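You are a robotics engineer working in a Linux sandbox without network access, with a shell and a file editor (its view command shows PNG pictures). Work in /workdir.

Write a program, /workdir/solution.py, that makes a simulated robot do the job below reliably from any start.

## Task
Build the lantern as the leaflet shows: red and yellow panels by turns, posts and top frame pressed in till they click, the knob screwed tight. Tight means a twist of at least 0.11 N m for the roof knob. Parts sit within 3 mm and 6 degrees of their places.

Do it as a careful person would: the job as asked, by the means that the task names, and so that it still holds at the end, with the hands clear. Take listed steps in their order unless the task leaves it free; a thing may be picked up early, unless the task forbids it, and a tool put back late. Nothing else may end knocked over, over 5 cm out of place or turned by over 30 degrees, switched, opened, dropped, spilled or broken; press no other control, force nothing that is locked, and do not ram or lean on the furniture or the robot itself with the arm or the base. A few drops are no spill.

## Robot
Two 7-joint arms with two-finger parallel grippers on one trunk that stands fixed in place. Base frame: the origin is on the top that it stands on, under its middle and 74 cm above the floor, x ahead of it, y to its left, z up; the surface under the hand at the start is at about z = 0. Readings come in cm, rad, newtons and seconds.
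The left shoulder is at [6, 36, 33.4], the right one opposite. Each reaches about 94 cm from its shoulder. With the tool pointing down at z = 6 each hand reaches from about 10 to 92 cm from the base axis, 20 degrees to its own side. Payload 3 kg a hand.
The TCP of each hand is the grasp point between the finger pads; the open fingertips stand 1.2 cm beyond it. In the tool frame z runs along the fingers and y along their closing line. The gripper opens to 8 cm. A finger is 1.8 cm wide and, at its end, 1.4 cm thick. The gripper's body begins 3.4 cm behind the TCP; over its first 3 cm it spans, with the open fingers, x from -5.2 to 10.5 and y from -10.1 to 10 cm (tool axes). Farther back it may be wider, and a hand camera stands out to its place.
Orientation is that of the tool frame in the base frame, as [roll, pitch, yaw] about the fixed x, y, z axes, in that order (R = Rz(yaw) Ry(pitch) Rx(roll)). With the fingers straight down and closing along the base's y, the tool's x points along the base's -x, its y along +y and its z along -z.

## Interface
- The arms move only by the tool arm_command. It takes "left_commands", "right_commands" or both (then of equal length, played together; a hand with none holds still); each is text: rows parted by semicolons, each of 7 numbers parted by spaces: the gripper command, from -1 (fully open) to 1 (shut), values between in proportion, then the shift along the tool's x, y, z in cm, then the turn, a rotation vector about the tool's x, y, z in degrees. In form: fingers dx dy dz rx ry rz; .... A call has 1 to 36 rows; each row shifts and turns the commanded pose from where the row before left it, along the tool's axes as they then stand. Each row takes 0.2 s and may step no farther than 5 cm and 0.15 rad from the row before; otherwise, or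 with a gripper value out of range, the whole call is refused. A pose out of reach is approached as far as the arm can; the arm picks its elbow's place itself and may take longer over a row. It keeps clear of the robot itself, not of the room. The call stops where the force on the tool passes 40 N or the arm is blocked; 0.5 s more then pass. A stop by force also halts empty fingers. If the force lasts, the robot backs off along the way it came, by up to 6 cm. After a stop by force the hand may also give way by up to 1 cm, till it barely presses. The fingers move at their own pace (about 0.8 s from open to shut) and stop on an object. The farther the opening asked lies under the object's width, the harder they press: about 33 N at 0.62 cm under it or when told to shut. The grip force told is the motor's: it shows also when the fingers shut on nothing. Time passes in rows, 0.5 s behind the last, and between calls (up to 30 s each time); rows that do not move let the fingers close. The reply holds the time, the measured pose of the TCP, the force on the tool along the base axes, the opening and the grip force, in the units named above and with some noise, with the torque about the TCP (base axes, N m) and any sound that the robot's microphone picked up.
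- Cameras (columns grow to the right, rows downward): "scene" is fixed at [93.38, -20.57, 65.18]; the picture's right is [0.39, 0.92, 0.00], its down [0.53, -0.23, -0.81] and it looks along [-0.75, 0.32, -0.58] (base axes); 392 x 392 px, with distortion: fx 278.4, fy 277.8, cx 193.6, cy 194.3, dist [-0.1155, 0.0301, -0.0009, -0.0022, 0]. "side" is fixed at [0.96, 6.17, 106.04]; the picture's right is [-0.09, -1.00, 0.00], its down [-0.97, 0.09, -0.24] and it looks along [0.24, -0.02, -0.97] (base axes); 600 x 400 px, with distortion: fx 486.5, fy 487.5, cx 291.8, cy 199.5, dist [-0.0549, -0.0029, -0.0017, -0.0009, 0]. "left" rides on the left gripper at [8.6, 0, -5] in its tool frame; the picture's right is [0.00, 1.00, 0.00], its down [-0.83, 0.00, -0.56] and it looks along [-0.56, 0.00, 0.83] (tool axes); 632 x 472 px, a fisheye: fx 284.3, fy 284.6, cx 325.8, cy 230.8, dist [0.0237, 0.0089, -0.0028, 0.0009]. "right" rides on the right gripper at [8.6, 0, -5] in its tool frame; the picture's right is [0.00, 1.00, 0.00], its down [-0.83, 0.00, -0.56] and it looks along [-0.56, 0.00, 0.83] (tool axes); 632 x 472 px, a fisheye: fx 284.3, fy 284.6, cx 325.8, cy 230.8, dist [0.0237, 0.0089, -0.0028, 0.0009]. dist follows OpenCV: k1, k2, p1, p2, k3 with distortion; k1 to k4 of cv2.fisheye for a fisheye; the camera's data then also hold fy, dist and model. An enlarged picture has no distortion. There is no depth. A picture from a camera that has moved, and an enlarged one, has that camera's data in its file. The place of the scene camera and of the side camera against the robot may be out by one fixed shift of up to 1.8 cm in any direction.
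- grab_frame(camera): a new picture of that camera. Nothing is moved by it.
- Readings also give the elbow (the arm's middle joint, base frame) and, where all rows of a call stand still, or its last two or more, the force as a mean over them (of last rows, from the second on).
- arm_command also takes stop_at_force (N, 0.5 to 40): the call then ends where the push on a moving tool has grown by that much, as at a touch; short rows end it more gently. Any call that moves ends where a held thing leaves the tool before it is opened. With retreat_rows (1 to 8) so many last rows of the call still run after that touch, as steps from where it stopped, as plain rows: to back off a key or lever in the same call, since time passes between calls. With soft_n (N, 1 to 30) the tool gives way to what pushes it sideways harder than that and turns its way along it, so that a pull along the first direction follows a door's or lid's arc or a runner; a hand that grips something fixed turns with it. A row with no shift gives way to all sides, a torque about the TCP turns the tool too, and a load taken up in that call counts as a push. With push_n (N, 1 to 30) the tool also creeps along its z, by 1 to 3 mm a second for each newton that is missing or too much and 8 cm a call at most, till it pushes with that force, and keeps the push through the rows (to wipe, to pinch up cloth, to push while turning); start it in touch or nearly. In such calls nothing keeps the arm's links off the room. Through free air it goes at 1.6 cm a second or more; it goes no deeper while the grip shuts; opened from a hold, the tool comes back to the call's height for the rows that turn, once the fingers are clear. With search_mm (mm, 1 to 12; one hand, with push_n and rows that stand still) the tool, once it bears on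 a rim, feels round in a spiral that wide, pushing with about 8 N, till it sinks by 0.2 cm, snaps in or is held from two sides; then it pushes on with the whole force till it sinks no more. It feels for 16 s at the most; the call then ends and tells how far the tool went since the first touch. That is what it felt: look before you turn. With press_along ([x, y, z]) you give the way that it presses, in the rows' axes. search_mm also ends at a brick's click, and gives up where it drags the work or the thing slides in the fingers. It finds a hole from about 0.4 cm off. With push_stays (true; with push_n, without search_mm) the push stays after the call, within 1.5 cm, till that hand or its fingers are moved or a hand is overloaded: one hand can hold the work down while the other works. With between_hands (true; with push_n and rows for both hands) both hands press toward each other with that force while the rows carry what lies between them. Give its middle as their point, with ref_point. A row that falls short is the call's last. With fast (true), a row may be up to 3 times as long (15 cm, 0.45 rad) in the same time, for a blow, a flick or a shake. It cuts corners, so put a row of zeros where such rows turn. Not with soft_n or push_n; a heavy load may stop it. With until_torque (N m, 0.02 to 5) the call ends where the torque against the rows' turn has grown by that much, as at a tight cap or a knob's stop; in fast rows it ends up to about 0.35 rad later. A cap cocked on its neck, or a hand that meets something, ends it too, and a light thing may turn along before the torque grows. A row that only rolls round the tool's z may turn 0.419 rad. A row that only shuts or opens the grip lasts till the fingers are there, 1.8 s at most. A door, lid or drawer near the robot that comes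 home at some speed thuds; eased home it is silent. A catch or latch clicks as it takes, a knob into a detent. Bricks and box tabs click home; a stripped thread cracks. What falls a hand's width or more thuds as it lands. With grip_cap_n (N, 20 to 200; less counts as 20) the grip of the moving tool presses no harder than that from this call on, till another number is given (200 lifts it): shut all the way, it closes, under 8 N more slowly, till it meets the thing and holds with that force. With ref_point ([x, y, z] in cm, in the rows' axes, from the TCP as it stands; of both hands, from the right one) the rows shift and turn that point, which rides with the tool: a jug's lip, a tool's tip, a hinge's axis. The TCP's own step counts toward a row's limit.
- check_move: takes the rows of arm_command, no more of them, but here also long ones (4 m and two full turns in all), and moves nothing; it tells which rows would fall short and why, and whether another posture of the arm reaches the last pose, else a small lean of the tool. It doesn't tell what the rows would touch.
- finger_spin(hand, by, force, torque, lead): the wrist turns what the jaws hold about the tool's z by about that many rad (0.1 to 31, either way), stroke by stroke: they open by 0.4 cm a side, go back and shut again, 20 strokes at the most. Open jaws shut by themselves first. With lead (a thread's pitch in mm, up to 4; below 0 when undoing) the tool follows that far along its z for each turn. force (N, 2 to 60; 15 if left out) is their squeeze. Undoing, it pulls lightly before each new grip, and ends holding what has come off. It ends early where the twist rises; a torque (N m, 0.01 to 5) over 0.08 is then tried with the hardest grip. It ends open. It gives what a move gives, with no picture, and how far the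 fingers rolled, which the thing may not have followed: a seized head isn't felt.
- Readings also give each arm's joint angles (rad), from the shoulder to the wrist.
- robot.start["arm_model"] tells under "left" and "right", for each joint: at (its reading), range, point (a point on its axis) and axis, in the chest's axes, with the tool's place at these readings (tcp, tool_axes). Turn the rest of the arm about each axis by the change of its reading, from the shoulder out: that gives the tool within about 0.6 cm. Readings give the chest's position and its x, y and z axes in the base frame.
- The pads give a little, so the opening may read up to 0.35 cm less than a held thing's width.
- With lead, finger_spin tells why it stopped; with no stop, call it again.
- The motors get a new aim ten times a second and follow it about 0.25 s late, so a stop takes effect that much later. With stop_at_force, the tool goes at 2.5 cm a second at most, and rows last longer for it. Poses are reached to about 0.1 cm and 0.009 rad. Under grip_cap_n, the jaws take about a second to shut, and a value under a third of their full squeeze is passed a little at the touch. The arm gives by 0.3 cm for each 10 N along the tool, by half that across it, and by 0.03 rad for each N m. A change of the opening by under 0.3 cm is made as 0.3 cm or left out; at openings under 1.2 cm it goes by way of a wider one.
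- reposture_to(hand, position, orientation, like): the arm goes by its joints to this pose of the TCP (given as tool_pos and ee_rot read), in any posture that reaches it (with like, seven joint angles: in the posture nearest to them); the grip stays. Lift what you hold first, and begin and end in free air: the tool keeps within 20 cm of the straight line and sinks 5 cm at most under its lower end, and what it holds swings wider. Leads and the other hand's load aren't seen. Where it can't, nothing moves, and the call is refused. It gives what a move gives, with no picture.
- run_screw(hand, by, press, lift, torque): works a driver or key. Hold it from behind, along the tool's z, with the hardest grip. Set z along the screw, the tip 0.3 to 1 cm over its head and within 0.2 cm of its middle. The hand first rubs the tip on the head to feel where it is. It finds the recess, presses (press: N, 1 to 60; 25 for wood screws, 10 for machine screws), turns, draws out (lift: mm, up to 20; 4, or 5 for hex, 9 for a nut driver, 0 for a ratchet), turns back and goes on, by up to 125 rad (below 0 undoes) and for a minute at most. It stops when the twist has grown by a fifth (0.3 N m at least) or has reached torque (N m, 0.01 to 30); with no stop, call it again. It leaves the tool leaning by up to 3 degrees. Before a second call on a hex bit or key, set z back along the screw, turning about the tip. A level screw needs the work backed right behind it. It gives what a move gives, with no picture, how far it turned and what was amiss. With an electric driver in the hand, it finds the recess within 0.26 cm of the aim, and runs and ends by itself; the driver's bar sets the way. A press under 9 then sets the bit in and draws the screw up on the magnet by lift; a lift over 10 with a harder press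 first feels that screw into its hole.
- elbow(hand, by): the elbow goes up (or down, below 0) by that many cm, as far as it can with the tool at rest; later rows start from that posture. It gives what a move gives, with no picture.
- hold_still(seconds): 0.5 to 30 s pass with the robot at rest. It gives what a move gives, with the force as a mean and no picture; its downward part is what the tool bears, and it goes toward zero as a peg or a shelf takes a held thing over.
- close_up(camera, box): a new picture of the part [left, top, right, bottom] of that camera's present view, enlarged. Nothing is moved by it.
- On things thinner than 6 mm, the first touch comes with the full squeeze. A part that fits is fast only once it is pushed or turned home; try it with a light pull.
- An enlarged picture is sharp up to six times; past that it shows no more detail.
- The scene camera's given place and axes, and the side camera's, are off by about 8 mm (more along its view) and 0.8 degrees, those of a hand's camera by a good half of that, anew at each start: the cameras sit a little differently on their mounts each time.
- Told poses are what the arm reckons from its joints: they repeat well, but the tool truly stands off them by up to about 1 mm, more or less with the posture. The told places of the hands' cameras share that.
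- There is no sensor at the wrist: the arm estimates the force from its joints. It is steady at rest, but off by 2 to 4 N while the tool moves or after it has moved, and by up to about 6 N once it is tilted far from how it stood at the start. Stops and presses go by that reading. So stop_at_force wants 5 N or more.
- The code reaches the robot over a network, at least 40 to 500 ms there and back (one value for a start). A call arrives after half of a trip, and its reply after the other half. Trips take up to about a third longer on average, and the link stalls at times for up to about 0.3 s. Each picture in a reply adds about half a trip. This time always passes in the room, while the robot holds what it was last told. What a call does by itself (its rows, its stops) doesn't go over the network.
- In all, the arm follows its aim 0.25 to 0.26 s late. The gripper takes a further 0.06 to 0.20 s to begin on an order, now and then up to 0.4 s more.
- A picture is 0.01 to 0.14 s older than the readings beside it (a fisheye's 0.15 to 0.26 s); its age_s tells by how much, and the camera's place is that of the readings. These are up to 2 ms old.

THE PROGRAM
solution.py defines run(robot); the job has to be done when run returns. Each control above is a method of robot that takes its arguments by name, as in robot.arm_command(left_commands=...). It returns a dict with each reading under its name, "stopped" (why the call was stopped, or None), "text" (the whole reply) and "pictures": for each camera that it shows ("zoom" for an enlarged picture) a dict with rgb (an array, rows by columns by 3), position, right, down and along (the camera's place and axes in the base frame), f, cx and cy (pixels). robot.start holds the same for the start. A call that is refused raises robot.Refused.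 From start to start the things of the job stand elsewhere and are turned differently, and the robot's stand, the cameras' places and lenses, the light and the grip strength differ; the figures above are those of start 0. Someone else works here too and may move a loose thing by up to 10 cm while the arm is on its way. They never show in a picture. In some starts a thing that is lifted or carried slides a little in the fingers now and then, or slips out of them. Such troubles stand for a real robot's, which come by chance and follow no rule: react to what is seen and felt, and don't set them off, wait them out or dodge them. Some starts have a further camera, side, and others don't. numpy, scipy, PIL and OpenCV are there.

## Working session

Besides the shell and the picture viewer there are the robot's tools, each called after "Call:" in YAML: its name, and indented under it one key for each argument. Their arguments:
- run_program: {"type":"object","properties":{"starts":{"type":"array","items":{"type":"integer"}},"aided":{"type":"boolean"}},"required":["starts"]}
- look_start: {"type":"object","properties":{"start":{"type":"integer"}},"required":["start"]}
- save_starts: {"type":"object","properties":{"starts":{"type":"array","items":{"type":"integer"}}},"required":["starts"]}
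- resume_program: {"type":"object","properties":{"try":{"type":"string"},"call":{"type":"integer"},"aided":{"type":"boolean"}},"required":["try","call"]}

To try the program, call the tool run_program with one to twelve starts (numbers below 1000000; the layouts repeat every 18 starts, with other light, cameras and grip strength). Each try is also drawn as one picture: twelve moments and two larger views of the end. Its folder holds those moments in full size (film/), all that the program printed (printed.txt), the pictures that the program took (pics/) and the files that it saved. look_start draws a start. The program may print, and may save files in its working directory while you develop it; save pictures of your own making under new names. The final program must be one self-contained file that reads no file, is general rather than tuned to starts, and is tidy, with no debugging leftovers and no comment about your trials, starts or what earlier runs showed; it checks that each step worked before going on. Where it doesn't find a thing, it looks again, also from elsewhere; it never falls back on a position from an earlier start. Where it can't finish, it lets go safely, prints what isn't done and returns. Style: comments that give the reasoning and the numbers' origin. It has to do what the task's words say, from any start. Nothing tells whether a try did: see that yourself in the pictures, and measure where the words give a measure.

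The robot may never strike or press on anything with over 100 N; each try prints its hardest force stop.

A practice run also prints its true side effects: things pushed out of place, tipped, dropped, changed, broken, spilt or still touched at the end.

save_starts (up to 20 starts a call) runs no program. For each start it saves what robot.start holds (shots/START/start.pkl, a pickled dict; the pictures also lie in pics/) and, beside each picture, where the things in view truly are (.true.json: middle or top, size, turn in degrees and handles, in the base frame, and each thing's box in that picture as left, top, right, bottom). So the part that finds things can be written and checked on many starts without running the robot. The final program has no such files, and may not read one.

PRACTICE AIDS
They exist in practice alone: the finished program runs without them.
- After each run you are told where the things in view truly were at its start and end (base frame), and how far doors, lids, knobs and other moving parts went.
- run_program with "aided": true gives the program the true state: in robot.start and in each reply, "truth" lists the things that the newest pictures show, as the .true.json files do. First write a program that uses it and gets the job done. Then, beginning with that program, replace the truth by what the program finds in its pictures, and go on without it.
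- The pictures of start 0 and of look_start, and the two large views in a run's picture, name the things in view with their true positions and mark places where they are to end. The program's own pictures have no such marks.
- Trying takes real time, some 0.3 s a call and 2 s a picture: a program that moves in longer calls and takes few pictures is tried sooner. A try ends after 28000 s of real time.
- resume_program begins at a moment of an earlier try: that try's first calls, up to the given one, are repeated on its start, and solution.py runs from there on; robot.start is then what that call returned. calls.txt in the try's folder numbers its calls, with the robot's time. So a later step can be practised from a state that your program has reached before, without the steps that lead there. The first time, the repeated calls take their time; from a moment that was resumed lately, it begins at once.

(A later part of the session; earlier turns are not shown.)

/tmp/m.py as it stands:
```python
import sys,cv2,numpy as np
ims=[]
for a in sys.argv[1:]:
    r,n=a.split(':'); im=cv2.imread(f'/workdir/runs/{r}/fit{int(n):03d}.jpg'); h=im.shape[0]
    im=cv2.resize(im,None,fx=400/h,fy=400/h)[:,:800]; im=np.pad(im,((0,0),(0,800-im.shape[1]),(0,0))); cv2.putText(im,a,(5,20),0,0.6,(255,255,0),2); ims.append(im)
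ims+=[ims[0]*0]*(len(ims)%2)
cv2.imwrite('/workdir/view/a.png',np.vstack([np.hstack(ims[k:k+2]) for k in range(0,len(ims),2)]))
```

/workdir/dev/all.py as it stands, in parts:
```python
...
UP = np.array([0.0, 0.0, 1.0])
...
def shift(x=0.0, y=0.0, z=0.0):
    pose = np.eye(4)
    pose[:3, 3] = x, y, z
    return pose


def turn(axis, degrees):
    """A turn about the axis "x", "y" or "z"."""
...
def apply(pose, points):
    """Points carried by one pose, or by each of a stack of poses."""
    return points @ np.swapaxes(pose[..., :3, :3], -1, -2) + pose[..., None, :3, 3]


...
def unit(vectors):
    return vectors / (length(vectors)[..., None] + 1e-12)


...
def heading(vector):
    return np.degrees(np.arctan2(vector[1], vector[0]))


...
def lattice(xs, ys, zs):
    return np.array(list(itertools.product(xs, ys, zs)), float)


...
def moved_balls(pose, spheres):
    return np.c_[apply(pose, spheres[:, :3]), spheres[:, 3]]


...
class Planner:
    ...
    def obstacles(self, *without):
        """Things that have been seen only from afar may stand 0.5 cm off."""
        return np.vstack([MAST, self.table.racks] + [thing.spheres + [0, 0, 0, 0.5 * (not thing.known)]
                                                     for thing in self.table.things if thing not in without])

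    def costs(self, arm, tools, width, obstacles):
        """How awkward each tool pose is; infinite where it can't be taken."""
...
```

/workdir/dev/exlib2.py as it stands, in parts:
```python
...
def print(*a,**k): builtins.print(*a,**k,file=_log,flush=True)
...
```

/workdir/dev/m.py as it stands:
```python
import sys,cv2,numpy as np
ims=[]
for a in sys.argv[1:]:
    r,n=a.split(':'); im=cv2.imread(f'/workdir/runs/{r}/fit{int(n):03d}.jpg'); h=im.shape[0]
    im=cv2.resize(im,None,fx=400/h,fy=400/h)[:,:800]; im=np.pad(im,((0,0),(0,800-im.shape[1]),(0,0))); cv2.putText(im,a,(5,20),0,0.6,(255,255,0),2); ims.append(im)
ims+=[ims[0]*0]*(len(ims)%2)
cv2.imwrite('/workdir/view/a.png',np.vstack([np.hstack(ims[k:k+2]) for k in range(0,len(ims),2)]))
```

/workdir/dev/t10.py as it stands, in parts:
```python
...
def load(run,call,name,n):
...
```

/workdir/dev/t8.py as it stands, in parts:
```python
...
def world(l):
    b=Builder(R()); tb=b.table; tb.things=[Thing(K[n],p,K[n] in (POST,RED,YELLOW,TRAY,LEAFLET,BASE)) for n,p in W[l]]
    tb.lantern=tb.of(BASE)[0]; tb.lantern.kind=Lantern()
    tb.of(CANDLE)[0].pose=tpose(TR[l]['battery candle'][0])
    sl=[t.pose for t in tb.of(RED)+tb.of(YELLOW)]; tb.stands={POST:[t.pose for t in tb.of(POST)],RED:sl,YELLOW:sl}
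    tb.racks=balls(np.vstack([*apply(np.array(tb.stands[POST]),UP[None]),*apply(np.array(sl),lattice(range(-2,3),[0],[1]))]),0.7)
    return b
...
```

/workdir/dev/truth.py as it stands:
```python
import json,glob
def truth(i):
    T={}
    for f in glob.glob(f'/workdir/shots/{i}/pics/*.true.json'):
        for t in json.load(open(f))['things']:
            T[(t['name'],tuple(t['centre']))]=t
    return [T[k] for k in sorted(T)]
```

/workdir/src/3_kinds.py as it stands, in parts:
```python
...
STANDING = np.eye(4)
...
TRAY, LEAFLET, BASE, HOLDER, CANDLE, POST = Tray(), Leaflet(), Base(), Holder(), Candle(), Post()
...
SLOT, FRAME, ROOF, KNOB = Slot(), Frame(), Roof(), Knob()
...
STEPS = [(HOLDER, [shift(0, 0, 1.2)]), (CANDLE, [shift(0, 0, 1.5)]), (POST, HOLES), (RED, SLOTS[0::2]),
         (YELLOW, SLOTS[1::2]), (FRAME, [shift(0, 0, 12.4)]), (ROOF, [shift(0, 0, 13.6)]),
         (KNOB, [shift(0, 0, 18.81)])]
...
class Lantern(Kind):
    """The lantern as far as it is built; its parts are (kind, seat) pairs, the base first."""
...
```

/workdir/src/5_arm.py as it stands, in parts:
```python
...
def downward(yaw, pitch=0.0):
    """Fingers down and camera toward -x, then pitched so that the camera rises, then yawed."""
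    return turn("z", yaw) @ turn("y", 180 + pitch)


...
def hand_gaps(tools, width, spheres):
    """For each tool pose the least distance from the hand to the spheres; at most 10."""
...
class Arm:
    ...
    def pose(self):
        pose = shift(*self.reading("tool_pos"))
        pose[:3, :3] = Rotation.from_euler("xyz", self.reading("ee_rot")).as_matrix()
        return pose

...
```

```bash
cd /workdir; sed -n 268,315p src/6_planner.py; cat dev/build.py; cat dev/t8.py; nproc
```

```text
            costs += [0.15 * max(0, 40 - angle_between(eye - thing.middle, view.eye - thing.middle)) for eye in eyes]
        if holder:
            costs[holder.side * (thing.middle[1] - tools[:, 1, 3]) < 12] = np.inf
        options = []
        for arm in (arm for arm in self.arms if arm is not holder):
            total = costs + self.costs(arm, tools, OPEN, obstacles) + (arm not in self.busy)
            options += [(cost, arm, tool) for cost, tool in zip(total, tools)]
        return self.first_reachable(options)

    # ---- grips and goals

    def picks(self, thing, *without):
        """Ways to take the thing, with their costs; they have no goal yet."""
        kind, obstacles = thing.kind, self.obstacles(thing, *without)
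        if isinstance(kind, Panel) and abs(thing.pose[2, 1]) > 0.9:
            # A flat panel is only 0.3 cm thick, so the fingertips may touch what it lies on.
            obstacles[obstacles[:, 2] + obstacles[:, 3] < thing.middle[2] + 0.4, 3] -= 0.45
        pose, fallen = thing.pose if kind.period else squared(thing.pose), thing.pose[2, 2] < 0.9
        # A light part that lies free turns into line as the jaws close, so they may come askew.
        slews = (0, -15, 15, -30, 30) if kind in (KNOB, POST) and abs(pose[2, 2]) < 0.3 else (0,)
        # What lies on another thing may leave the fingertips only 0.3 cm to go past its middle.
        depths = (np.inf, 0.3) if fallen and kind.small else (np.inf,)
        found = []
        for grip, slew, depth in itertools.product(kind.grips + (kind.spare_grips if fallen else []), slews, depths):
            opening = min(OPEN, max(1.4, grip.width + 2 * FINGER_ROOM + 0.06 * abs(slew)))
            turned = shift(*thing.middle) @ turn("z", slew) @ shift(*-thing.middle) @ pose
            spun = np.array([turned @ turn("z", spin) @ grip.frame for spin in grip.spins])
            tilts = np.array([downward(0, tilt) for tilt in range(-180, 180, 10 if in_the_open(pose) else 5)])
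            tools = (spun @ tilts[:, None]).reshape(-1, 4, 4)
            # A low part is taken as deep as the top under it lets the fingertips go; a flat one
            # with the fingertips on that top.
            floor = self.table.floor(tools[:, :3, 3])
            floor += 0.15 * (tools[:, 2, 3] > floor + 0.4)
            if tools[0, 2, 3] - depth < floor[0] + 0.2 and np.isfinite(depth):
                continue
            lift = np.maximum(0, np.maximum(floor, tools[:, 2, 3] - depth) - lowest(tools, opening))
            tools[:, 2, 3] += lift
            slant = np.abs(tools[:, 2, 1])
            fits = np.flatnonzero((lift < 1.4) & (slant < (0.75 if kind.period else 0.35)) & (tools[:, 2, 2] < 0.1))
            fits = fits[hand_gaps(tools[fits], opening, thing.spheres) > 0.1]
            if not len(fits):
                continue
            gaps = [hand_gaps(np.array([backed(tool, distance) for tool in tools[fits]]), opening, obstacles)
                    for distance in (2.0, 4.5, LOOK_DISTANCE)]
            on_the_way = crowding(np.min(gaps, axis=0), 0.15, 0.6)
            for arm in self.arms:
                costs = np.full(len(tools), np.inf)
                costs[fits] = self.costs(arm, tools[fits], opening, obstacles) + on_the_way
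import glob,sys,pickle,re
# build.py [final | resume RUN CALL | extra.py]
a=sys.argv[1:]; dev=a[:1]!=['final']
parts=[open(f).read() for f in sorted(glob.glob('/workdir/src/*.py'))]
if dev: parts.insert(1,open('/workdir/src/0_dev.txt').read())
s='\n'.join(p.strip('\n')+'\n\n' for p in parts).rstrip('\n')+'\n'
if not dev: s=''.join(l for l in s.splitlines(True) if '#DEV' not in l)
if a[:1]==['resume']:
    d=glob.glob('/workdir/runs/'+a[1]+'*')[0]; cp=pickle.load(open(f'{d}/cp{int(a[2]):04d}.pkl','rb'))
    pic=pickle.load(open('/workdir/shots/0/start.pkl','rb'))
    s+='''
_CP = %r
def _restore(robot):
    K = {k.name: k for k in (TRAY, LEAFLET, BASE, HOLDER, CANDLE, POST, RED, YELLOW, FRAME, ROOF, KNOB)}
    start = dict(_CP["readings"]); start.update(robot.start); start["pictures"] = {h: robot.grab_frame(camera=h)["pictures"][h] for h in ("left", "right")}
    class R:
        def __getattr__(s, n): return start if n == "start" else getattr(robot, n)
    b = Builder(R()); t = b.table; b.link.count = _CP["count"] + 2; b.link.pictures = 2
    K["lantern"] = Lantern(tuple((K[n], np.array(p)) for n, p in _CP["parts"]))
    for n, p, known, sd in _CP["things"]:
        t.things.append(Thing(K[n], np.array(p), known)); t.things[-1].set_down = sd
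    t.lantern = t.of(K["lantern"])[0]; t.stands = {K[n]: list(np.array(v)) for n, v in _CP["stands"].items()}; t.stands[YELLOW] = t.stands[RED]
    b.planner.busy = set()
    for arm, (m, c, f, busy) in zip(b.arms, _CP["arms"]):
        arm.mount, arm.table, arm.fingers = np.array(m), np.array(c), f
        if busy: b.planner.busy.add(arm)
    return b
def run(robot):
    b = _restore(robot); left = %d
    try:
        for kind, seats in STEPS:
            for _ in range(b.missing().count(kind.name)):
                if left: b.install(kind, seats); left -= 1
    except Unfinished as r: print("Stopped", r)
    b.finish()
'''%(cp,int(a[3]) if len(a)>3 and a[3].isdigit() else 99)
if a and a[-1].endswith('.py'): s+=open(a[-1]).read()
open('/workdir/solution.py','w').write(s); compile(s,'solution.py','exec'); print(len(s.splitlines()),'lines')
exec(open('/workdir/dev/t1.py').read())
# planner dry run with a fake robot
W=pickle.load(open('/workdir/dev/worlds.pkl','rb')); TR=pickle.load(open('/workdir/dev/truth.pkl','rb'))
K={k.name:k for k in (TRAY,LEAFLET,BASE,HOLDER,CANDLE,POST,RED,YELLOW,FRAME,ROOF,KNOB)}
class R: 
    start=pickle.load(open('/workdir/shots/0/start.pkl','rb'))
Arm.reaches=lambda s,p:True
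Planner.use=lambda s,a:None
_note=note
def note(*a):
    if a[0]=='WAY': _note(*a)
def world(l):
    b=Builder(R()); tb=b.table; tb.things=[Thing(K[n],p,K[n] in (POST,RED,YELLOW,TRAY,LEAFLET,BASE)) for n,p in W[l]]
    tb.lantern=tb.of(BASE)[0]; tb.lantern.kind=Lantern()
    tb.of(CANDLE)[0].pose=tpose(TR[l]['battery candle'][0])
    sl=[t.pose for t in tb.of(RED)+tb.of(YELLOW)]; tb.stands={POST:[t.pose for t in tb.of(POST)],RED:sl,YELLOW:sl}
    tb.racks=balls(np.vstack([*apply(np.array(tb.stands[POST]),UP[None]),*apply(np.array(sl),lattice(range(-2,3),[0],[1]))]),0.7)
    return b
def mv(b,th,free):
    tb=b.table; print('%-8s'%th.kind.name[:8],end='')
    w=b.planner.choose(th,free)
    if w is None: print('NONE',describe(th.pose)); return False
    if w.seat is not None:
        tb.things.remove(th); tb.lantern.kind=Lantern((*tb.lantern.kind.parts,(th.kind,w.seat))); return True
    th.pose=w.goal; th.set_down+=1
    if th.kind is KNOB and w.goal[2,2]>.8: th.pose=shift(*w.goal[:2,3],tb.floor(w.goal[None,:3,3])[0])
    return True
def dry(b,kind,seats):
    tb=b.table
    for rep in range(6):
        th=max(tb.of(kind),key=lambda t:(not tb.racked(t) or t.set_down>0,t.pose[0,3]))
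        free=[s for s in seats if not tb.lantern.kind.has(kind,s)]
        m=th
        for _ in range(3):
            if m is None or mv(b,m,free if m is th else []): break
            m=b.planner.in_the_way(m); print('  in the way',m and m.kind.name,m and describe(m.pose))
        if th not in tb.things: return
    print('FAIL'); tb.things.remove(th); tb.lantern.kind=Lantern((*tb.lantern.kind.parts,(kind,free[0])))
if __name__=='__main__':
  for l in map(int,sys.argv[1:]):
    b=world(l); print('LAYOUT',l)
    for kind,seats in STEPS:
        for _ in seats: dry(b,kind,seats)
2
```

```bash
cd /workdir; python3 dev/m.py 049_start153:2 049_start153:4 049_start153:6 049_start153:8; python3 - <<'E'
import pickle,numpy as np
W=pickle.load(open('dev/worlds.pkl','rb'))
for l in range(18):
    d={}
    for n,p in W[l]: d.setdefault(n,[]).append(p)
    b=d['base'][0]; lf=d['leaflet'][0]
    print(l,b[:2,3].round(1),round(np.degrees(np.arctan2(b[1,0],b[0,0]))%60),'leaf',lf[:2,3].round(1),'trays',[t[:2,3].round(0) for t in d['tray']])
E
cat dev/t1.py | head -30
```

```text
0 [31.7  5.3] 28 leaf [62.3  3.6] trays [array([ 28., -20.]), array([30., 31.])]
1 [41.2 -0.2] 39 leaf [72.7 -3.5] trays [array([ 38., -26.]), array([39., 28.])]
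2 [36.3  0.6] 32 leaf [66.4 -0.9] trays [array([ 32., -25.]), array([35., 26.])]
3 [33.5 -0.4] 30 leaf [66.2 -2. ] trays [array([ 33., -26.]), array([33., 25.])]
4 [ 39.4 -10.5] 31 leaf [71.9 -8.7] trays [array([ 38., -36.]), array([40., 16.])]
5 [ 38.8 -10.6] 29 leaf [ 72.7 -10.3] trays [array([ 38., -35.]), array([39., 17.])]
6 [35.8  0.3] 33 leaf [67.   1.3] trays [array([ 33., -26.]), array([35., 26.])]
7 [33.  -5.1] 32 leaf [66.4 -6.3] trays [array([ 33., -31.]), array([35., 21.])]
8 [33.7  6.5] 31 leaf [66.3  3.6] trays [array([ 33., -21.]), array([34., 31.])]
9 [27.5  5.9] 31 leaf [62.2  6. ] trays [array([ 28., -21.]), array([30., 31.])]
10 [30.7  4.1] 37 leaf [62.1  3. ] trays [array([ 28., -20.]), array([30., 31.])]
11 [36.2  5.6] 31 leaf [72.4  4.9] trays [array([ 38., -20.]), array([40., 31.])]
12 [32.4 -0.7] 34 leaf [66.3 -1.7] trays [array([ 33., -26.]), array([33., 27.])]
13 [39.8 -6.3] 31 leaf [72.9 -9. ] trays [array([ 38., -31.]), array([40., 21.])]
14 [35.4 -9.9] 22 leaf [ 66.6 -10.3] trays [array([ 33., -36.]), array([35., 16.])]
15 [37.  -4.7] 21 leaf [72.1 -6.7] trays [array([ 38., -31.]), array([40., 21.])]
16 [38.9  0.1] 32 leaf [72.1 -1.1] trays [array([ 38., -24.]), array([38., 26.])]
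17 [27.8 -5.4] 37 leaf [61.5 -6.4] trays [array([ 28., -30.]), array([30., 21.])]
import sys,glob,pickle,time
import os
_p=[open(f).read() for f in sorted(glob.glob('/workdir/src/*.py'))]; _p.insert(1,open('/workdir/src/0_dev.txt').read().replace('open("log.txt", "w")','sys.stdout'))
open('/workdir/dev/all.py','w').write(''.join(_p)); exec(compile(''.join(_p),'/workdir/dev/all.py','exec'))
np.set_printoptions(precision=3,suppress=True,linewidth=170)
def rundir(l): return glob.glob(f'/workdir/runs/00[89]_start{l+18}')[0]
def ld(f,m=np.zeros(6)):
    d=pickle.load(open(f,'rb')); v=View(d['pic'],m); v.S=d['S']; v.hand=d['hand']; v.truth=d.get('truth') or d['S'].get('truth')
    v.tool=shift(*v.S[v.hand+'_tool_pos']); v.tool[:3,:3]=Rotation.from_euler('xyz',v.S[v.hand+'_ee_rot']).as_matrix(); return v
def draw(v,kind,pose,gain=1.3):
    im=np.clip(v.picture['rgb']*gain,0,255).astype(np.uint8)
    e=kind.outline(apply(inverse(pose),v.eye[None])[0])
    for p in v.project(apply(pose,e.points)):
        if abs(p).max()<5000: cv2.circle(im,tuple(int(a) for a in p*16),14,(0,255,0),-1,cv2.LINE_AA,4)
    return im
def save(ims,cols=3,scale=1,f='/workdir/view/a.png'):
    H=max(i.shape[0] for i in ims); W=max(i.shape[1] for i in ims)
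    ims=[np.pad(i,((0,H-i.shape[0]),(0,W-i.shape[1]),(0,0))) for i in ims]; cols=min(cols,len(ims))
    ims+=[ims[0]*0]*(-len(ims)%cols)
    im=np.vstack([np.hstack(ims[k:k+cols]) for k in range(0,len(ims),cols)])
    cv2.imwrite(f,cv2.resize(im,None,fx=scale,fy=scale,interpolation=cv2.INTER_AREA)[...,::-1])
sys.path.insert(0,'/workdir/dev')
from truth import truth
def tpose(t): return shift(*t['centre'][:2],t['foot_top_z'][0])@turn('z',t['yaw'])
import os
CAL=pickle.load(open('/workdir/dev/cal.pkl','rb')) if os.path.exists('/workdir/dev/cal.pkl') else None
def sv(l,n): return ld(f'{rundir(l)}/{n}.pkl',CAL[l,n[0]][0])
def rect(v,T,xs,ys,step=2,gain=1.4):
    from geo import grid
    P=apply(T,np.stack([*np.meshgrid(xs,ys),np.zeros((len(ys),len(xs)))],-1))
```

View /workdir/view/a.png

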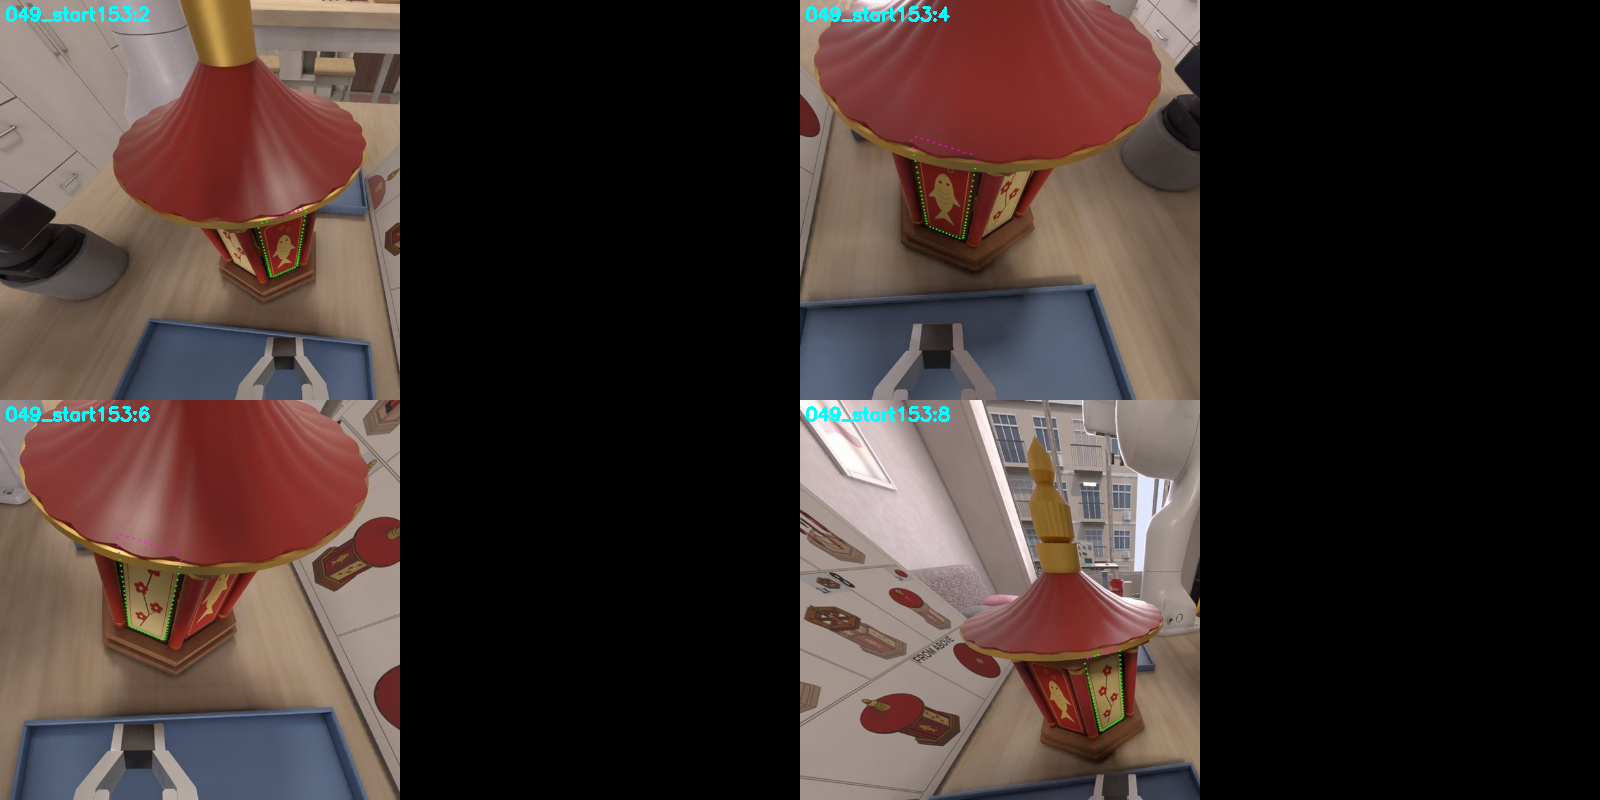

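```bash
cd /workdir; cat > dev/t20.py <<'E'
__name__='x'
exec(open('/workdir/dev/t8.py').read())
def built(l):
    b=world(l); t=b.table
    t.things=[x for x in t.things if x.kind in (TRAY,LEAFLET) or x is t.lantern]
    t.lantern.kind=Lantern(((BASE,STANDING),*[(k,s if k is not KNOB else shift(0,0,18.2)) for k,ss in STEPS for s in ss]))
    return b
def touching(tools, panel, out, height, along=0):
    tools = np.array(tools)
    tools[:, :3, 3] = 0
    tips = apply(tools, lattice([-0.9, 0.9], [-1.4, 1.4], [1.2]))
    lead = tips[np.arange(len(tips)), np.argmin(tips @ out, 1)]
    tools[:, :3, 3] = panel[:3, 3] + height * UP + 0.15*out + along*np.cross(UP,out) - lead
    return tools
if len(sys.argv)>1 and sys.argv[1]!='lib':
  for l in map(int,sys.argv[1:]):
    b=built(l); L=b.table.lantern; pl=b.planner
    for kind,seat in [p for p in L.kind.parts if isinstance(p[0],Panel)]:
        panel=L.pose@seat; out=unit((panel-L.pose)[:3,3]*[1,1,0])
        if 40<abs(heading(out))<140: continue
        G=list(itertools.product(range(-75,76,15),(35,45,55,65,75,85),range(0,360,30)))
        base=np.array([downward(heading(out)+s,p)@turn('z',r) for s,p,r in G])
        res=[]
        for h in (4,6,8):
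            tools=touching(base,panel,out,h)
            own=np.vstack([moved_balls(L.pose@s,k.spheres) for k,s in L.kind.parts if not isinstance(k,Panel)])
            obs=np.vstack([pl.obstacles(L),own])
            deep=shift(*-0.9*out)@tools
            g=hand_gaps(tools,0,obs); ok=np.flatnonzero((g>0.15))
            g2=hand_gaps(deep[ok],0,obs)
            for arm in b.arms:
                c=pl.costs(arm,tools[ok],0,obs)
                res+=[(round(float(x),1),arm.name[0],h,G[k],round(float(g[k]),1),round(float(y),1)) for x,k,y in zip(c,ok,g2) if np.isfinite(x)]
        res.sort(); print('L',l,round(heading(out)),len(res),res[:4],'| deep',[r for r in res if r[-1]>0.15][:3],flush=True)
E
time python3 dev/t20.py 0 9 1 4 17 11
```

```text
L 0 178 82 [(2.8, 'l', 6, (30, 55, 0), 0.9, 0.2), (3.6, 'l', 6, (30, 45, 0), 0.4, -0.3), (4.1, 'l', 8, (30, 55, 0), 0.4, -0.4), (4.2, 'l', 6, (45, 55, 0), 0.6, -0.2)] | deep [(2.8, 'l', 6, (30, 55, 0), 0.9, 0.2), (4.5, 'r', 6, (30, 55, 0), 0.9, 0.2), (5.0, 'l', 8, (30, 65, 0), 1.0, 0.3)]
L 0 -2 6 [(6.2, 'l', 6, (-30, 45, 0), 0.4, -0.3), (6.6, 'l', 8, (-60, 65, 330), 0.3, -0.4), (6.6, 'r', 6, (-30, 45, 0), 0.4, -0.3), (6.9, 'l', 8, (-45, 55, 330), 0.2, -0.5)] | deep []
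L 9 -179 56 [(4.3, 'l', 6, (30, 45, 0), 0.4, -0.3), (5.1, 'l', 6, (30, 55, 0), 0.9, 0.2), (5.2, 'r', 6, (30, 45, 0), 0.4, -0.3), (5.3, 'l', 6, (45, 55, 0), 0.6, -0.2)] | deep [(5.1, 'l', 6, (30, 55, 0), 0.9, 0.2), (6.4, 'r', 6, (30, 55, 0), 0.9, 0.2), (6.7, 'l', 8, (-30, 85, 330), 0.9, 0.2)]
L 9 1 48 [(3.7, 'l', 6, (-30, 45, 0), 0.4, -0.3), (3.7, 'l', 6, (30, 45, 0), 0.4, -0.3), (4.0, 'r', 6, (30, 45, 0), 0.4, -0.3), (4.1, 'r', 6, (-30, 45, 0), 0.4, -0.3)] | deep []
L 1 -171 110 [(2.6, 'l', 6, (30, 55, 0), 0.9, 0.2), (3.0, 'r', 6, (-30, 55, 0), 0.9, 0.2), (3.1, 'l', 8, (45, 65, 30), 0.9, 0.1), (3.4, 'l', 6, (45, 65, 0), 0.8, -0.1)] | deep [(2.6, 'l', 6, (30, 55, 0), 0.9, 0.2), (3.0, 'r', 6, (-30, 55, 0), 0.9, 0.2), (3.6, 'l', 8, (45, 75, 30), 1.1, 0.2)]
L 1 9 16 [(4.9, 'l', 6, (30, 45, 0), 0.4, -0.3), (5.0, 'r', 6, (30, 45, 0), 0.4, -0.3), (5.8, 'l', 8, (45, 55, 30), 0.2, -0.5), (5.8, 'l', 8, (60, 65, 30), 0.3, -0.4)] | deep []
L 4 -179 128 [(2.9, 'r', 6, (-30, 55, 0), 0.9, 0.2), (3.0, 'r', 8, (-45, 65, 330), 0.9, 0.1), (3.1, 'r', 6, (-30, 65, 0), 1.0, 0.3), (3.1, 'r', 8, (-30, 65, 0), 1.0, 0.3)] | deep [(2.9, 'r', 6, (-30, 55, 0), 0.9, 0.2), (3.1, 'r', 6, (-30, 65, 0), 1.0, 0.3), (3.1, 'r', 8, (-30, 65, 0), 1.0, 0.3)]
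L 4 1 17 [(4.9, 'r', 6, (-30, 45, 0), 0.4, -0.3), (5.0, 'r', 6, (30, 45, 0), 0.4, -0.3), (5.7, 'l', 6, (30, 45, 0), 0.4, -0.3), (5.8, 'l', 6, (-30, 45, 0), 0.4, -0.3)] | deep []
L 17 -173 54 [(4.7, 'l', 6, (-30, 45, 0), 0.4, -0.3), (4.8, 'r', 6, (-45, 55, 0), 0.6, -0.2), (5.0, 'r', 6, (-30, 45, 0), 0.4, -0.3), (5.7, 'r', 6, (-15, 45, 0), 0.3, -0.3)] | deep [(5.7, 'r', 6, (15, 75, 330), 0.8, 0.2)]
L 17 7 42 [(3.7, 'r', 6, (30, 45, 0), 0.4, -0.3), (4.0, 'l', 6, (30, 45, 0), 0.4, -0.3), (4.0, 'r', 6, (45, 55, 0), 0.6, -0.2), (4.3, 'l', 6, (45, 55, 0), 0.6, -0.2)] | deep [(5.5, 'r', 6, (30, 55, 0), 0.9, 0.2), (5.8, 'l', 6, (30, 55, 0), 0.9, 0.2)]
L 11 -179 110 [(2.9, 'l', 6, (30, 55, 0), 0.9, 0.2), (3.5, 'l', 6, (30, 45, 0), 0.4, -0.3), (3.7, 'l', 6, (45, 55, 0), 0.6, -0.2), (3.9, 'l', 8, (45, 65, 30), 0.9, 0.1)] | deep [(2.9, 'l', 6, (30, 55, 0), 0.9, 0.2), (4.4, 'l', 8, (30, 65, 0), 1.0, 0.3), (5.1, 'l', 6, (30, 65, 0), 1.0, 0.3)]
L 11 1 70 [(3.5, 'l', 6, (-30, 45, 0), 0.4, -0.3), (3.6, 'l', 6, (30, 45, 0), 0.4, -0.3), (3.9, 'l', 6, (-45, 55, 0), 0.6, -0.2), (3.9, 'r', 6, (-30, 45, 0), 0.4, -0.3)] | deep [(4.4, 'l', 6, (-30, 55, 0), 0.9, 0.2), (4.7, 'l', 6, (30, 55, 0), 0.9, 0.2), (4.9, 'r', 6, (-30, 55, 0), 0.9, 0.2)]
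real	0m10.938s
user	0m10.874s
sys	0m0.152s
```

```bash
cd /workdir; cp -r src src_bak10; grep -n "class Thing" -A75 src/4_finding.py | head -150; cat dev/ed.py
```

```text
200:class Thing:
201-    def __init__(self, kind, pose, known=False):
202-        self.kind, self.pose = kind, pose
203-        self.known = known          # its pose is known well enough to choose a grip
204-        self.set_down = 0           # how often it has been set down for a new grip
205-        self.stuck = 0              # how often no grip could move it
206-        self.failed = []            # the arms and tool poses with which it went wrong
207-        self.perch = None           # its place on the lantern, if it fell while over that
208-
209-    @property
210-    def spheres(self):
211-        return moved_balls(self.pose, self.kind.spheres)
212-
213-    @property
214-    def pieces(self):
215-        """The kinds and poses of the parts that it is made of."""
216-        return [(kind, self.pose @ seat) for kind, seat in getattr(self.kind, "parts", [(self.kind, STANDING)])]
217-
218-    @property
219-    def middle(self):
220-        return self.spheres[:, :3].mean(0)
221-
222-    def fell_at(self, point):
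223-        """Guesses that it lies under the point."""
224-        self.pose = self.kind.rests[:2][-1]
225-        self.pose = shift(*(point - self.middle)[:2]) @ self.pose
226-
227-    def found_at(self, pose):
228-        """Of the upright poses that look alike, it takes the one that is turned the least."""
229-        if self.kind.period and pose[2, 2] > 0.9:
230-            turned = heading(pose[:3, 0]) - heading(self.pose[:3, 0])
231-            pose = pose @ turn("z", wrapped(turned, self.kind.period) - turned)
232-        self.pose = pose
233-
234-
235-class Table:
236-    """What is known to stand on the table."""
237-    AREA = (-8, 70), (-64, 64)      # as far as the arms can work
238-
239-    def __init__(self):
240-        self.things, self.lantern = [], None
241-        self.stands = {POST: [], RED: [], YELLOW: []}     # the trays' sockets and slots
242-        self.racks = NO_BALLS                             # their walls, which are 1.6 cm high
243-
244-    def of(self, kind):
245-        return [thing for thing in self.things if thing.kind is kind]
246-
247-    def spheres(self, *without):
248-        return np.vstack([NO_BALLS] + [thing.spheres for thing in self.things if thing not in without])
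249-
250-    def floor(self, points):
251-        """The height of the top under each point: the base, a tray's floor or the table."""
252-        heights = np.zeros(len(points))
253-        for tray in self.of(TRAY):
254-            heights[np.all(np.abs(apply(inverse(tray.pose), points)[:, :2]) < TRAY.half, 1)] = TRAY.floor
255-        if self.lantern in self.things:
256-            heights[length(points[:, :2] - self.lantern.pose[:2, 3]) < 6.8] = BASE.top
257-        return heights
258-
259-    def spots(self, xs, ys, step):
260-        points = lattice(np.arange(*xs, step), np.arange(*ys, step), [0])
261-        return points + self.floor(points)[:, None] * UP
262-
263-    def search(self, kind, views, *without):
264-        return Search(kind, views, [thing for thing in self.things if thing not in without])
265-
266-    def find(self, kind, views, area=AREA, rests=None, yaws=None, without=()):
267-        """The likeliest pose of a thing of this kind, and its score."""
268-        step = np.clip(np.ptp(kind.marks[0][2], axis=0).max() / 7, 0.5 if kind is CANDLE else 0.9, 2.5)
269-        spots = self.spots(*area, step) * [1, 1, not isinstance(kind, (Tray, Lantern))]
270-        return self.search(kind, views, *without).best(spots, rests or kind.rests, yaws)
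271-
272-    def seek(self, thing, views, area):
273-        """Moves the thing's pose to where it shows best; returns whether it shows well enough."""
274-        pose, score = self.find(thing.kind, views, area, without=[thing])
275-        note("seek", thing.kind.name, describe(pose), score)  #DEV
import re
def sub(path, old, new, count=1):
    s = open(path).read()
    assert s.count(old) >= 1, (path, old[:60])
    assert count != 1 or s.count(old) == 1, (path, old[:60], s.count(old))
    open(path, "w").write(s.replace(old, new))
def between(path, start, end, new):
    s = open(path).read()
    i = s.index(start); j = s.index(end, i) if end else len(s)
    open(path, "w").write(s[:i] + new + s[j:])
V, K, F, A, P, J = ["src/%s.py" % n for n in ("2_vision", "3_kinds", "4_finding", "5_arm", "6_planner", "7_job")]
```

```bash
cd /workdir; cat > dev/t21.py <<'E'
import sys; A_=sys.argv[1:]; sys.argv=['x','lib']
exec(open('/workdir/dev/t20.py').read())
for l in map(int,A_):
    b=built(l); L=b.table.lantern; pl=b.planner
    for kind,seat in [p for p in L.kind.parts if isinstance(p[0],Panel)]:
        panel=L.pose@seat; out=unit((panel-L.pose)[:3,3]*[1,1,0])
        if 40<abs(heading(out))<140: continue
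        G=list(itertools.product(range(-60,61,10),(42,46,50,54,58,65,75),(-30,-15,0,15,30)))
        base=np.array([downward(heading(out)+s,p)@turn('z',r) for s,p,r in G])
        own=np.vstack([moved_balls(L.pose@s,k.spheres) for k,s in L.kind.parts if not isinstance(k,Panel)])
        obs=np.vstack([pl.obstacles(L),own])
        for name,slope in (('push',0),('flick',0.15)):
          res=[]; t0=time.time()
          for h in (5,6,7):
            tools=shift(*-slope*h*out)@touching(base,panel,out,h)
            g=hand_gaps(tools,0,obs); ok=np.flatnonzero((g>0.15))
            for arm in b.arms:
                c=np.max([pl.costs(arm,tools[ok]@shift(0,0,-d),0,obs) for d in (0,10)],0)
                res+=[(round(float(x),1),arm.name[0],h,G[k],round(float(g[k]),1)) for x,k in zip(c,ok) if np.isfinite(x)]
          res.sort(); print('L',l,round(heading(out)),name,len(res),res[:3],'%.1fs'%(time.time()-t0),flush=True)
E
time python3 dev/t21.py 0 1 2 3 4 5 6 7 8 9 10 11 12 13 14 15 16 17
```

```text
L 0 178 push 78 [(3.5, 'l', 6, (30, 46, 0), 0.5), (3.9, 'r', 6, (20, 42, 0), 0.4), (4.0, 'l', 6, (20, 42, 0), 0.4)] 0.8s
L 0 178 flick 7 [(6.7, 'r', 6, (30, 58, -15), 0.4), (7.1, 'r', 6, (30, 58, 0), 0.3), (7.1, 'r', 7, (30, 54, 0), 0.2)] 0.5s
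L 0 -2 push 9 [(5.7, 'l', 7, (-50, 54, -30), 0.3), (5.8, 'l', 7, (-60, 58, -30), 0.2), (6.1, 'r', 7, (-50, 54, -30), 0.3)] 0.6s
L 0 -2 flick 0 [] 0.5s
L 1 -171 push 277 [(2.9, 'l', 7, (40, 54, 15), 0.8), (2.9, 'r', 6, (-30, 50, 0), 0.6), (2.9, 'r', 6, (-30, 54, 0), 0.9)] 0.7s
L 1 -171 flick 22 [(4.9, 'r', 6, (-30, 58, 15), 0.4), (4.9, 'r', 6, (-20, 54, 15), 0.2), (5.0, 'l', 6, (30, 58, 0), 0.3)] 0.5s
L 1 9 push 24 [(4.3, 'l', 7, (50, 54, 15), 0.5), (4.4, 'l', 7, (50, 58, 30), 0.6), (4.6, 'l', 7, (40, 54, 15), 0.8)] 0.6s
L 1 9 flick 0 [] 0.5s
L 2 -178 push 179 [(3.1, 'r', 6, (-20, 46, 0), 0.5), (3.3, 'l', 6, (20, 46, 0), 0.5), (3.4, 'l', 6, (30, 46, 0), 0.5)] 0.8s
L 2 -178 flick 6 [(5.6, 'r', 6, (-20, 54, 15), 0.2), (6.4, 'l', 7, (30, 54, 0), 0.2), (6.6, 'l', 6, (-20, 54, 15), 0.2)] 0.5s
L 2 2 push 2 [(6.7, 'l', 7, (60, 58, 30), 0.2), (7.6, 'r', 7, (-60, 58, -30), 0.2)] 0.6s
L 2 2 flick 0 [] 0.5s
L 3 -180 push 98 [(3.0, 'r', 6, (-20, 46, 0), 0.5), (3.4, 'r', 6, (-30, 46, 0), 0.5), (3.5, 'r', 6, (-20, 42, 0), 0.4)] 0.8s
L 3 -180 flick 4 [(6.1, 'l', 6, (-20, 54, 15), 0.2), (6.4, 'l', 6, (-20, 58, 15), 0.2), (6.5, 'r', 6, (20, 54, -15), 0.2)] 0.5s
L 3 0 push 34 [(4.7, 'l', 7, (-50, 54, -15), 0.5), (4.7, 'r', 7, (-50, 54, -15), 0.5), (4.8, 'l', 7, (50, 54, 15), 0.5)] 0.7s
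L 3 0 flick 0 [] 0.5s
L 4 -179 push 271 [(2.5, 'r', 7, (-40, 58, -15), 1.0), (2.8, 'r', 6, (-40, 58, 0), 0.9), (2.8, 'r', 6, (-30, 58, 0), 1.0)] 0.8s
L 4 -179 flick 37 [(4.1, 'r', 6, (-30, 65, 15), 0.6), (4.4, 'r', 6, (-30, 58, 15), 0.4), (5.0, 'r', 6, (-30, 58, 0), 0.3)] 0.5s
L 4 1 push 25 [(4.6, 'r', 7, (-50, 54, -15), 0.5), (4.7, 'r', 7, (50, 54, 15), 0.5), (4.8, 'r', 6, (-20, 42, 0), 0.4)] 0.7s
L 4 1 flick 0 [] 0.5s
L 5 179 push 256 [(2.5, 'r', 7, (-40, 58, -15), 1.0), (2.7, 'r', 6, (-40, 58, 0), 0.9), (2.7, 'r', 7, (-40, 54, -15), 0.8)] 0.8s
L 5 179 flick 28 [(4.1, 'r', 6, (-30, 65, 15), 0.6), (4.4, 'r', 6, (-30, 58, 15), 0.4), (4.9, 'r', 7, (-30, 65, 15), 0.4)] 0.5s
L 5 -1 push 55 [(4.0, 'r', 6, (20, 42, 0), 0.4), (4.0, 'r', 7, (50, 54, 15), 0.5), (4.1, 'r', 6, (-20, 42, 0), 0.4)] 0.7s
L 5 -1 flick 0 [] 0.5s
L 6 -177 push 169 [(3.0, 'r', 6, (-20, 46, 0), 0.5), (3.3, 'r', 7, (-20, 50, 0), 0.6), (3.4, 'r', 6, (-30, 46, 0), 0.5)] 0.8s
L 6 -177 flick 3 [(5.4, 'r', 6, (-20, 54, 15), 0.2), (6.1, 'l', 6, (-20, 54, 15), 0.2), (6.4, 'l', 6, (-20, 58, 15), 0.2)] 0.5s
L 6 3 push 9 [(5.2, 'l', 7, (50, 54, 15), 0.5), (5.6, 'l', 7, (50, 54, 30), 0.3), (5.8, 'l', 7, (40, 50, 15), 0.4)] 0.6s
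L 6 3 flick 0 [] 0.5s
L 7 -178 push 122 [(3.4, 'r', 6, (-30, 46, 0), 0.5), (3.5, 'r', 6, (-40, 50, 0), 0.5), (3.6, 'r', 7, (-30, 50, -15), 0.6)] 0.8s
L 7 -178 flick 9 [(5.1, 'r', 7, (-30, 54, 0), 0.2), (7.0, 'l', 6, (-30, 58, 15), 0.4), (7.1, 'l', 6, (-30, 65, 15), 0.6)] 0.5s
L 7 2 push 56 [(4.0, 'r', 7, (50, 54, 15), 0.5), (4.2, 'r', 6, (20, 42, 0), 0.4), (4.4, 'l', 7, (50, 54, 15), 0.5)] 0.8s
L 7 2 flick 0 [] 0.4s
L 8 -179 push 155 [(3.3, 'l', 6, (30, 50, 0), 0.6), (3.3, 'l', 7, (30, 50, 15), 0.6), (3.4, 'l', 6, (30, 46, 0), 0.5)] 0.5s
L 8 -179 flick 7 [(5.1, 'l', 7, (30, 54, 0), 0.2), (7.6, 'r', 6, (30, 65, -15), 0.6), (8.3, 'r', 7, (30, 65, -15), 0.4)] 0.3s
L 8 1 push 26 [(4.5, 'l', 7, (50, 54, 15), 0.5), (4.6, 'l', 7, (-50, 54, -15), 0.5), (4.8, 'l', 6, (-20, 42, 0), 0.4)] 0.5s
L 8 1 flick 0 [] 0.3s
L 9 -179 push 12 [(7.5, 'l', 6, (-20, 54, 0), 0.6), (8.8, 'l', 5, (-20, 58, -15), 0.2), (8.9, 'l', 7, (-20, 58, -15), 0.2)] 0.5s
L 9 -179 flick 3 [(17.7, 'l', 7, (-30, 75, 15), 0.4), (18.0, 'l', 7, (-30, 75, 0), 0.2), (18.5, 'l', 6, (-30, 75, 0), 0.3)] 0.3s
L 9 1 push 99 [(3.6, 'l', 6, (-20, 42, 0), 0.4), (3.7, 'l', 6, (20, 42, 0), 0.4), (3.7, 'l', 7, (-50, 54, -15), 0.5)] 0.5s
L 9 1 flick 0 [] 0.4s
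L 10 -173 push 84 [(3.5, 'l', 6, (20, 42, 0), 0.4), (3.8, 'l', 6, (30, 46, 0), 0.5), (3.8, 'r', 6, (-20, 42, 0), 0.4)] 0.7s
L 10 -173 flick 10 [(6.7, 'r', 6, (20, 54, -15), 0.2), (6.9, 'l', 6, (-20, 54, 15), 0.2), (7.2, 'l', 6, (-30, 58, 15), 0.4)] 0.4s
L 10 7 push 16 [(4.5, 'l', 7, (50, 54, 15), 0.5), (4.8, 'l', 7, (50, 58, 30), 0.6), (4.9, 'l', 7, (50, 54, 30), 0.3)] 0.4s
L 10 7 flick 0 [] 0.3s
L 11 -179 push 185 [(2.9, 'l', 6, (30, 50, 0), 0.6), (3.2, 'l', 7, (30, 50, 15), 0.6), (3.2, 'l', 7, (40, 54, 15), 0.8)] 0.5s
L 11 -179 flick 6 [(4.9, 'l', 6, (20, 54, -15), 0.2), (5.1, 'l', 7, (30, 54, 0), 0.2), (5.6, 'l', 6, (20, 58, -15), 0.2)] 0.3s
L 11 1 push 115 [(3.5, 'l', 6, (-30, 46, 0), 0.5), (3.6, 'l', 6, (-20, 42, 0), 0.4), (3.6, 'l', 6, (-20, 46, 0), 0.5)] 0.6s
L 11 1 flick 2 [(5.7, 'l', 7, (-30, 54, 0), 0.2), (6.1, 'r', 7, (-30, 54, 0), 0.2)] 0.4s
L 12 -176 push 113 [(3.6, 'r', 6, (-30, 46, 0), 0.5), (3.6, 'r', 6, (-20, 42, 0), 0.4), (3.8, 'l', 6, (20, 42, 0), 0.4)] 0.5s
L 12 -176 flick 14 [(6.8, 'l', 6, (-30, 58, 15), 0.4), (7.2, 'l', 7, (-30, 65, 15), 0.4), (7.3, 'l', 6, (-30, 58, 0), 0.3)] 0.3s
L 12 4 push 76 [(4.0, 'l', 7, (50, 54, 15), 0.5), (4.0, 'r', 6, (20, 42, 0), 0.4), (4.0, 'r', 7, (50, 54, 15), 0.5)] 0.5s
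L 12 4 flick 0 [] 0.4s
L 13 -179 push 251 [(2.6, 'r', 6, (-30, 54, 0), 0.9), (2.6, 'r', 7, (-40, 58, -15), 1.0), (2.7, 'r', 7, (-40, 54, -15), 0.8)] 0.5s
L 13 -179 flick 21 [(4.4, 'r', 6, (-30, 58, 15), 0.4), (4.9, 'r', 6, (-30, 58, 0), 0.3), (4.9, 'r', 6, (-20, 54, 15), 0.2)] 0.3s
L 13 1 push 47 [(4.4, 'r', 7, (50, 54, 15), 0.5), (4.5, 'r', 6, (20, 42, 0), 0.4), (4.7, 'l', 7, (50, 54, 15), 0.5)] 0.5s
L 13 1 flick 0 [] 0.4s
L 14 172 push 184 [(2.6, 'r', 6, (-30, 54, 0), 0.9), (2.6, 'r', 7, (-40, 54, -15), 0.8), (2.9, 'r', 7, (-30, 54, 0), 0.7)] 0.6s
L 14 172 flick 15 [(4.2, 'r', 6, (-30, 58, 15), 0.4), (4.7, 'r', 6, (-30, 58, 0), 0.3), (5.0, 'r', 6, (-20, 54, 15), 0.2)] 0.4s
L 14 -8 push 12 [(4.3, 'r', 7, (-50, 54, -15), 0.5), (4.6, 'r', 7, (-50, 58, -30), 0.6), (4.7, 'r', 7, (-50, 54, -30), 0.3)] 0.4s
L 14 -8 flick 0 [] 0.4s
L 15 171 push 187 [(2.9, 'r', 6, (-30, 50, 0), 0.6), (2.9, 'r', 7, (-40, 54, -15), 0.8), (2.9, 'r', 7, (-30, 54, 0), 0.7)] 0.5s
L 15 171 flick 10 [(4.5, 'r', 6, (-30, 58, 15), 0.4), (4.9, 'r', 6, (-20, 54, 15), 0.2), (5.0, 'r', 7, (-30, 54, 0), 0.2)] 0.3s
L 15 -9 push 82 [(3.0, 'r', 7, (-40, 54, -15), 0.8), (3.5, 'r', 6, (-40, 54, 0), 0.7), (3.5, 'r', 6, (-30, 46, 0), 0.5)] 0.5s
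L 15 -9 flick 1 [(5.6, 'r', 7, (-30, 54, 0), 0.2)] 0.4s
L 16 -178 push 244 [(3.0, 'l', 6, (20, 46, 0), 0.5), (3.0, 'r', 6, (-20, 46, 0), 0.5), (3.1, 'r', 6, (-30, 50, 0), 0.6)] 0.5s
L 16 -178 flick 9 [(5.4, 'r', 6, (-20, 54, 15), 0.2), (5.5, 'l', 7, (30, 54, 0), 0.2), (5.5, 'r', 6, (-30, 58, 15), 0.4)] 0.3s
L 16 2 push 41 [(4.6, 'l', 7, (50, 54, 15), 0.5), (4.8, 'l', 6, (-20, 42, 0), 0.4), (4.8, 'l', 6, (20, 42, 0), 0.4)] 0.5s
L 16 2 flick 0 [] 0.4s
L 17 -173 push 17 [(5.9, 'r', 6, (0, 42, -15), 0.2), (6.0, 'r', 6, (0, 42, 15), 0.2), (6.8, 'r', 6, (0, 54, 30), 0.2)] 0.5s
L 17 -173 flick 0 [] 0.3s
L 17 7 push 88 [(3.5, 'r', 7, (50, 58, 30), 0.6), (3.6, 'r', 7, (50, 54, 15), 0.5), (3.7, 'r', 6, (30, 46, 0), 0.5)] 0.5s
L 17 7 flick 0 [] 0.4s
real	0m37.587s
user	0m37.616s
sys	0m0.112s
```

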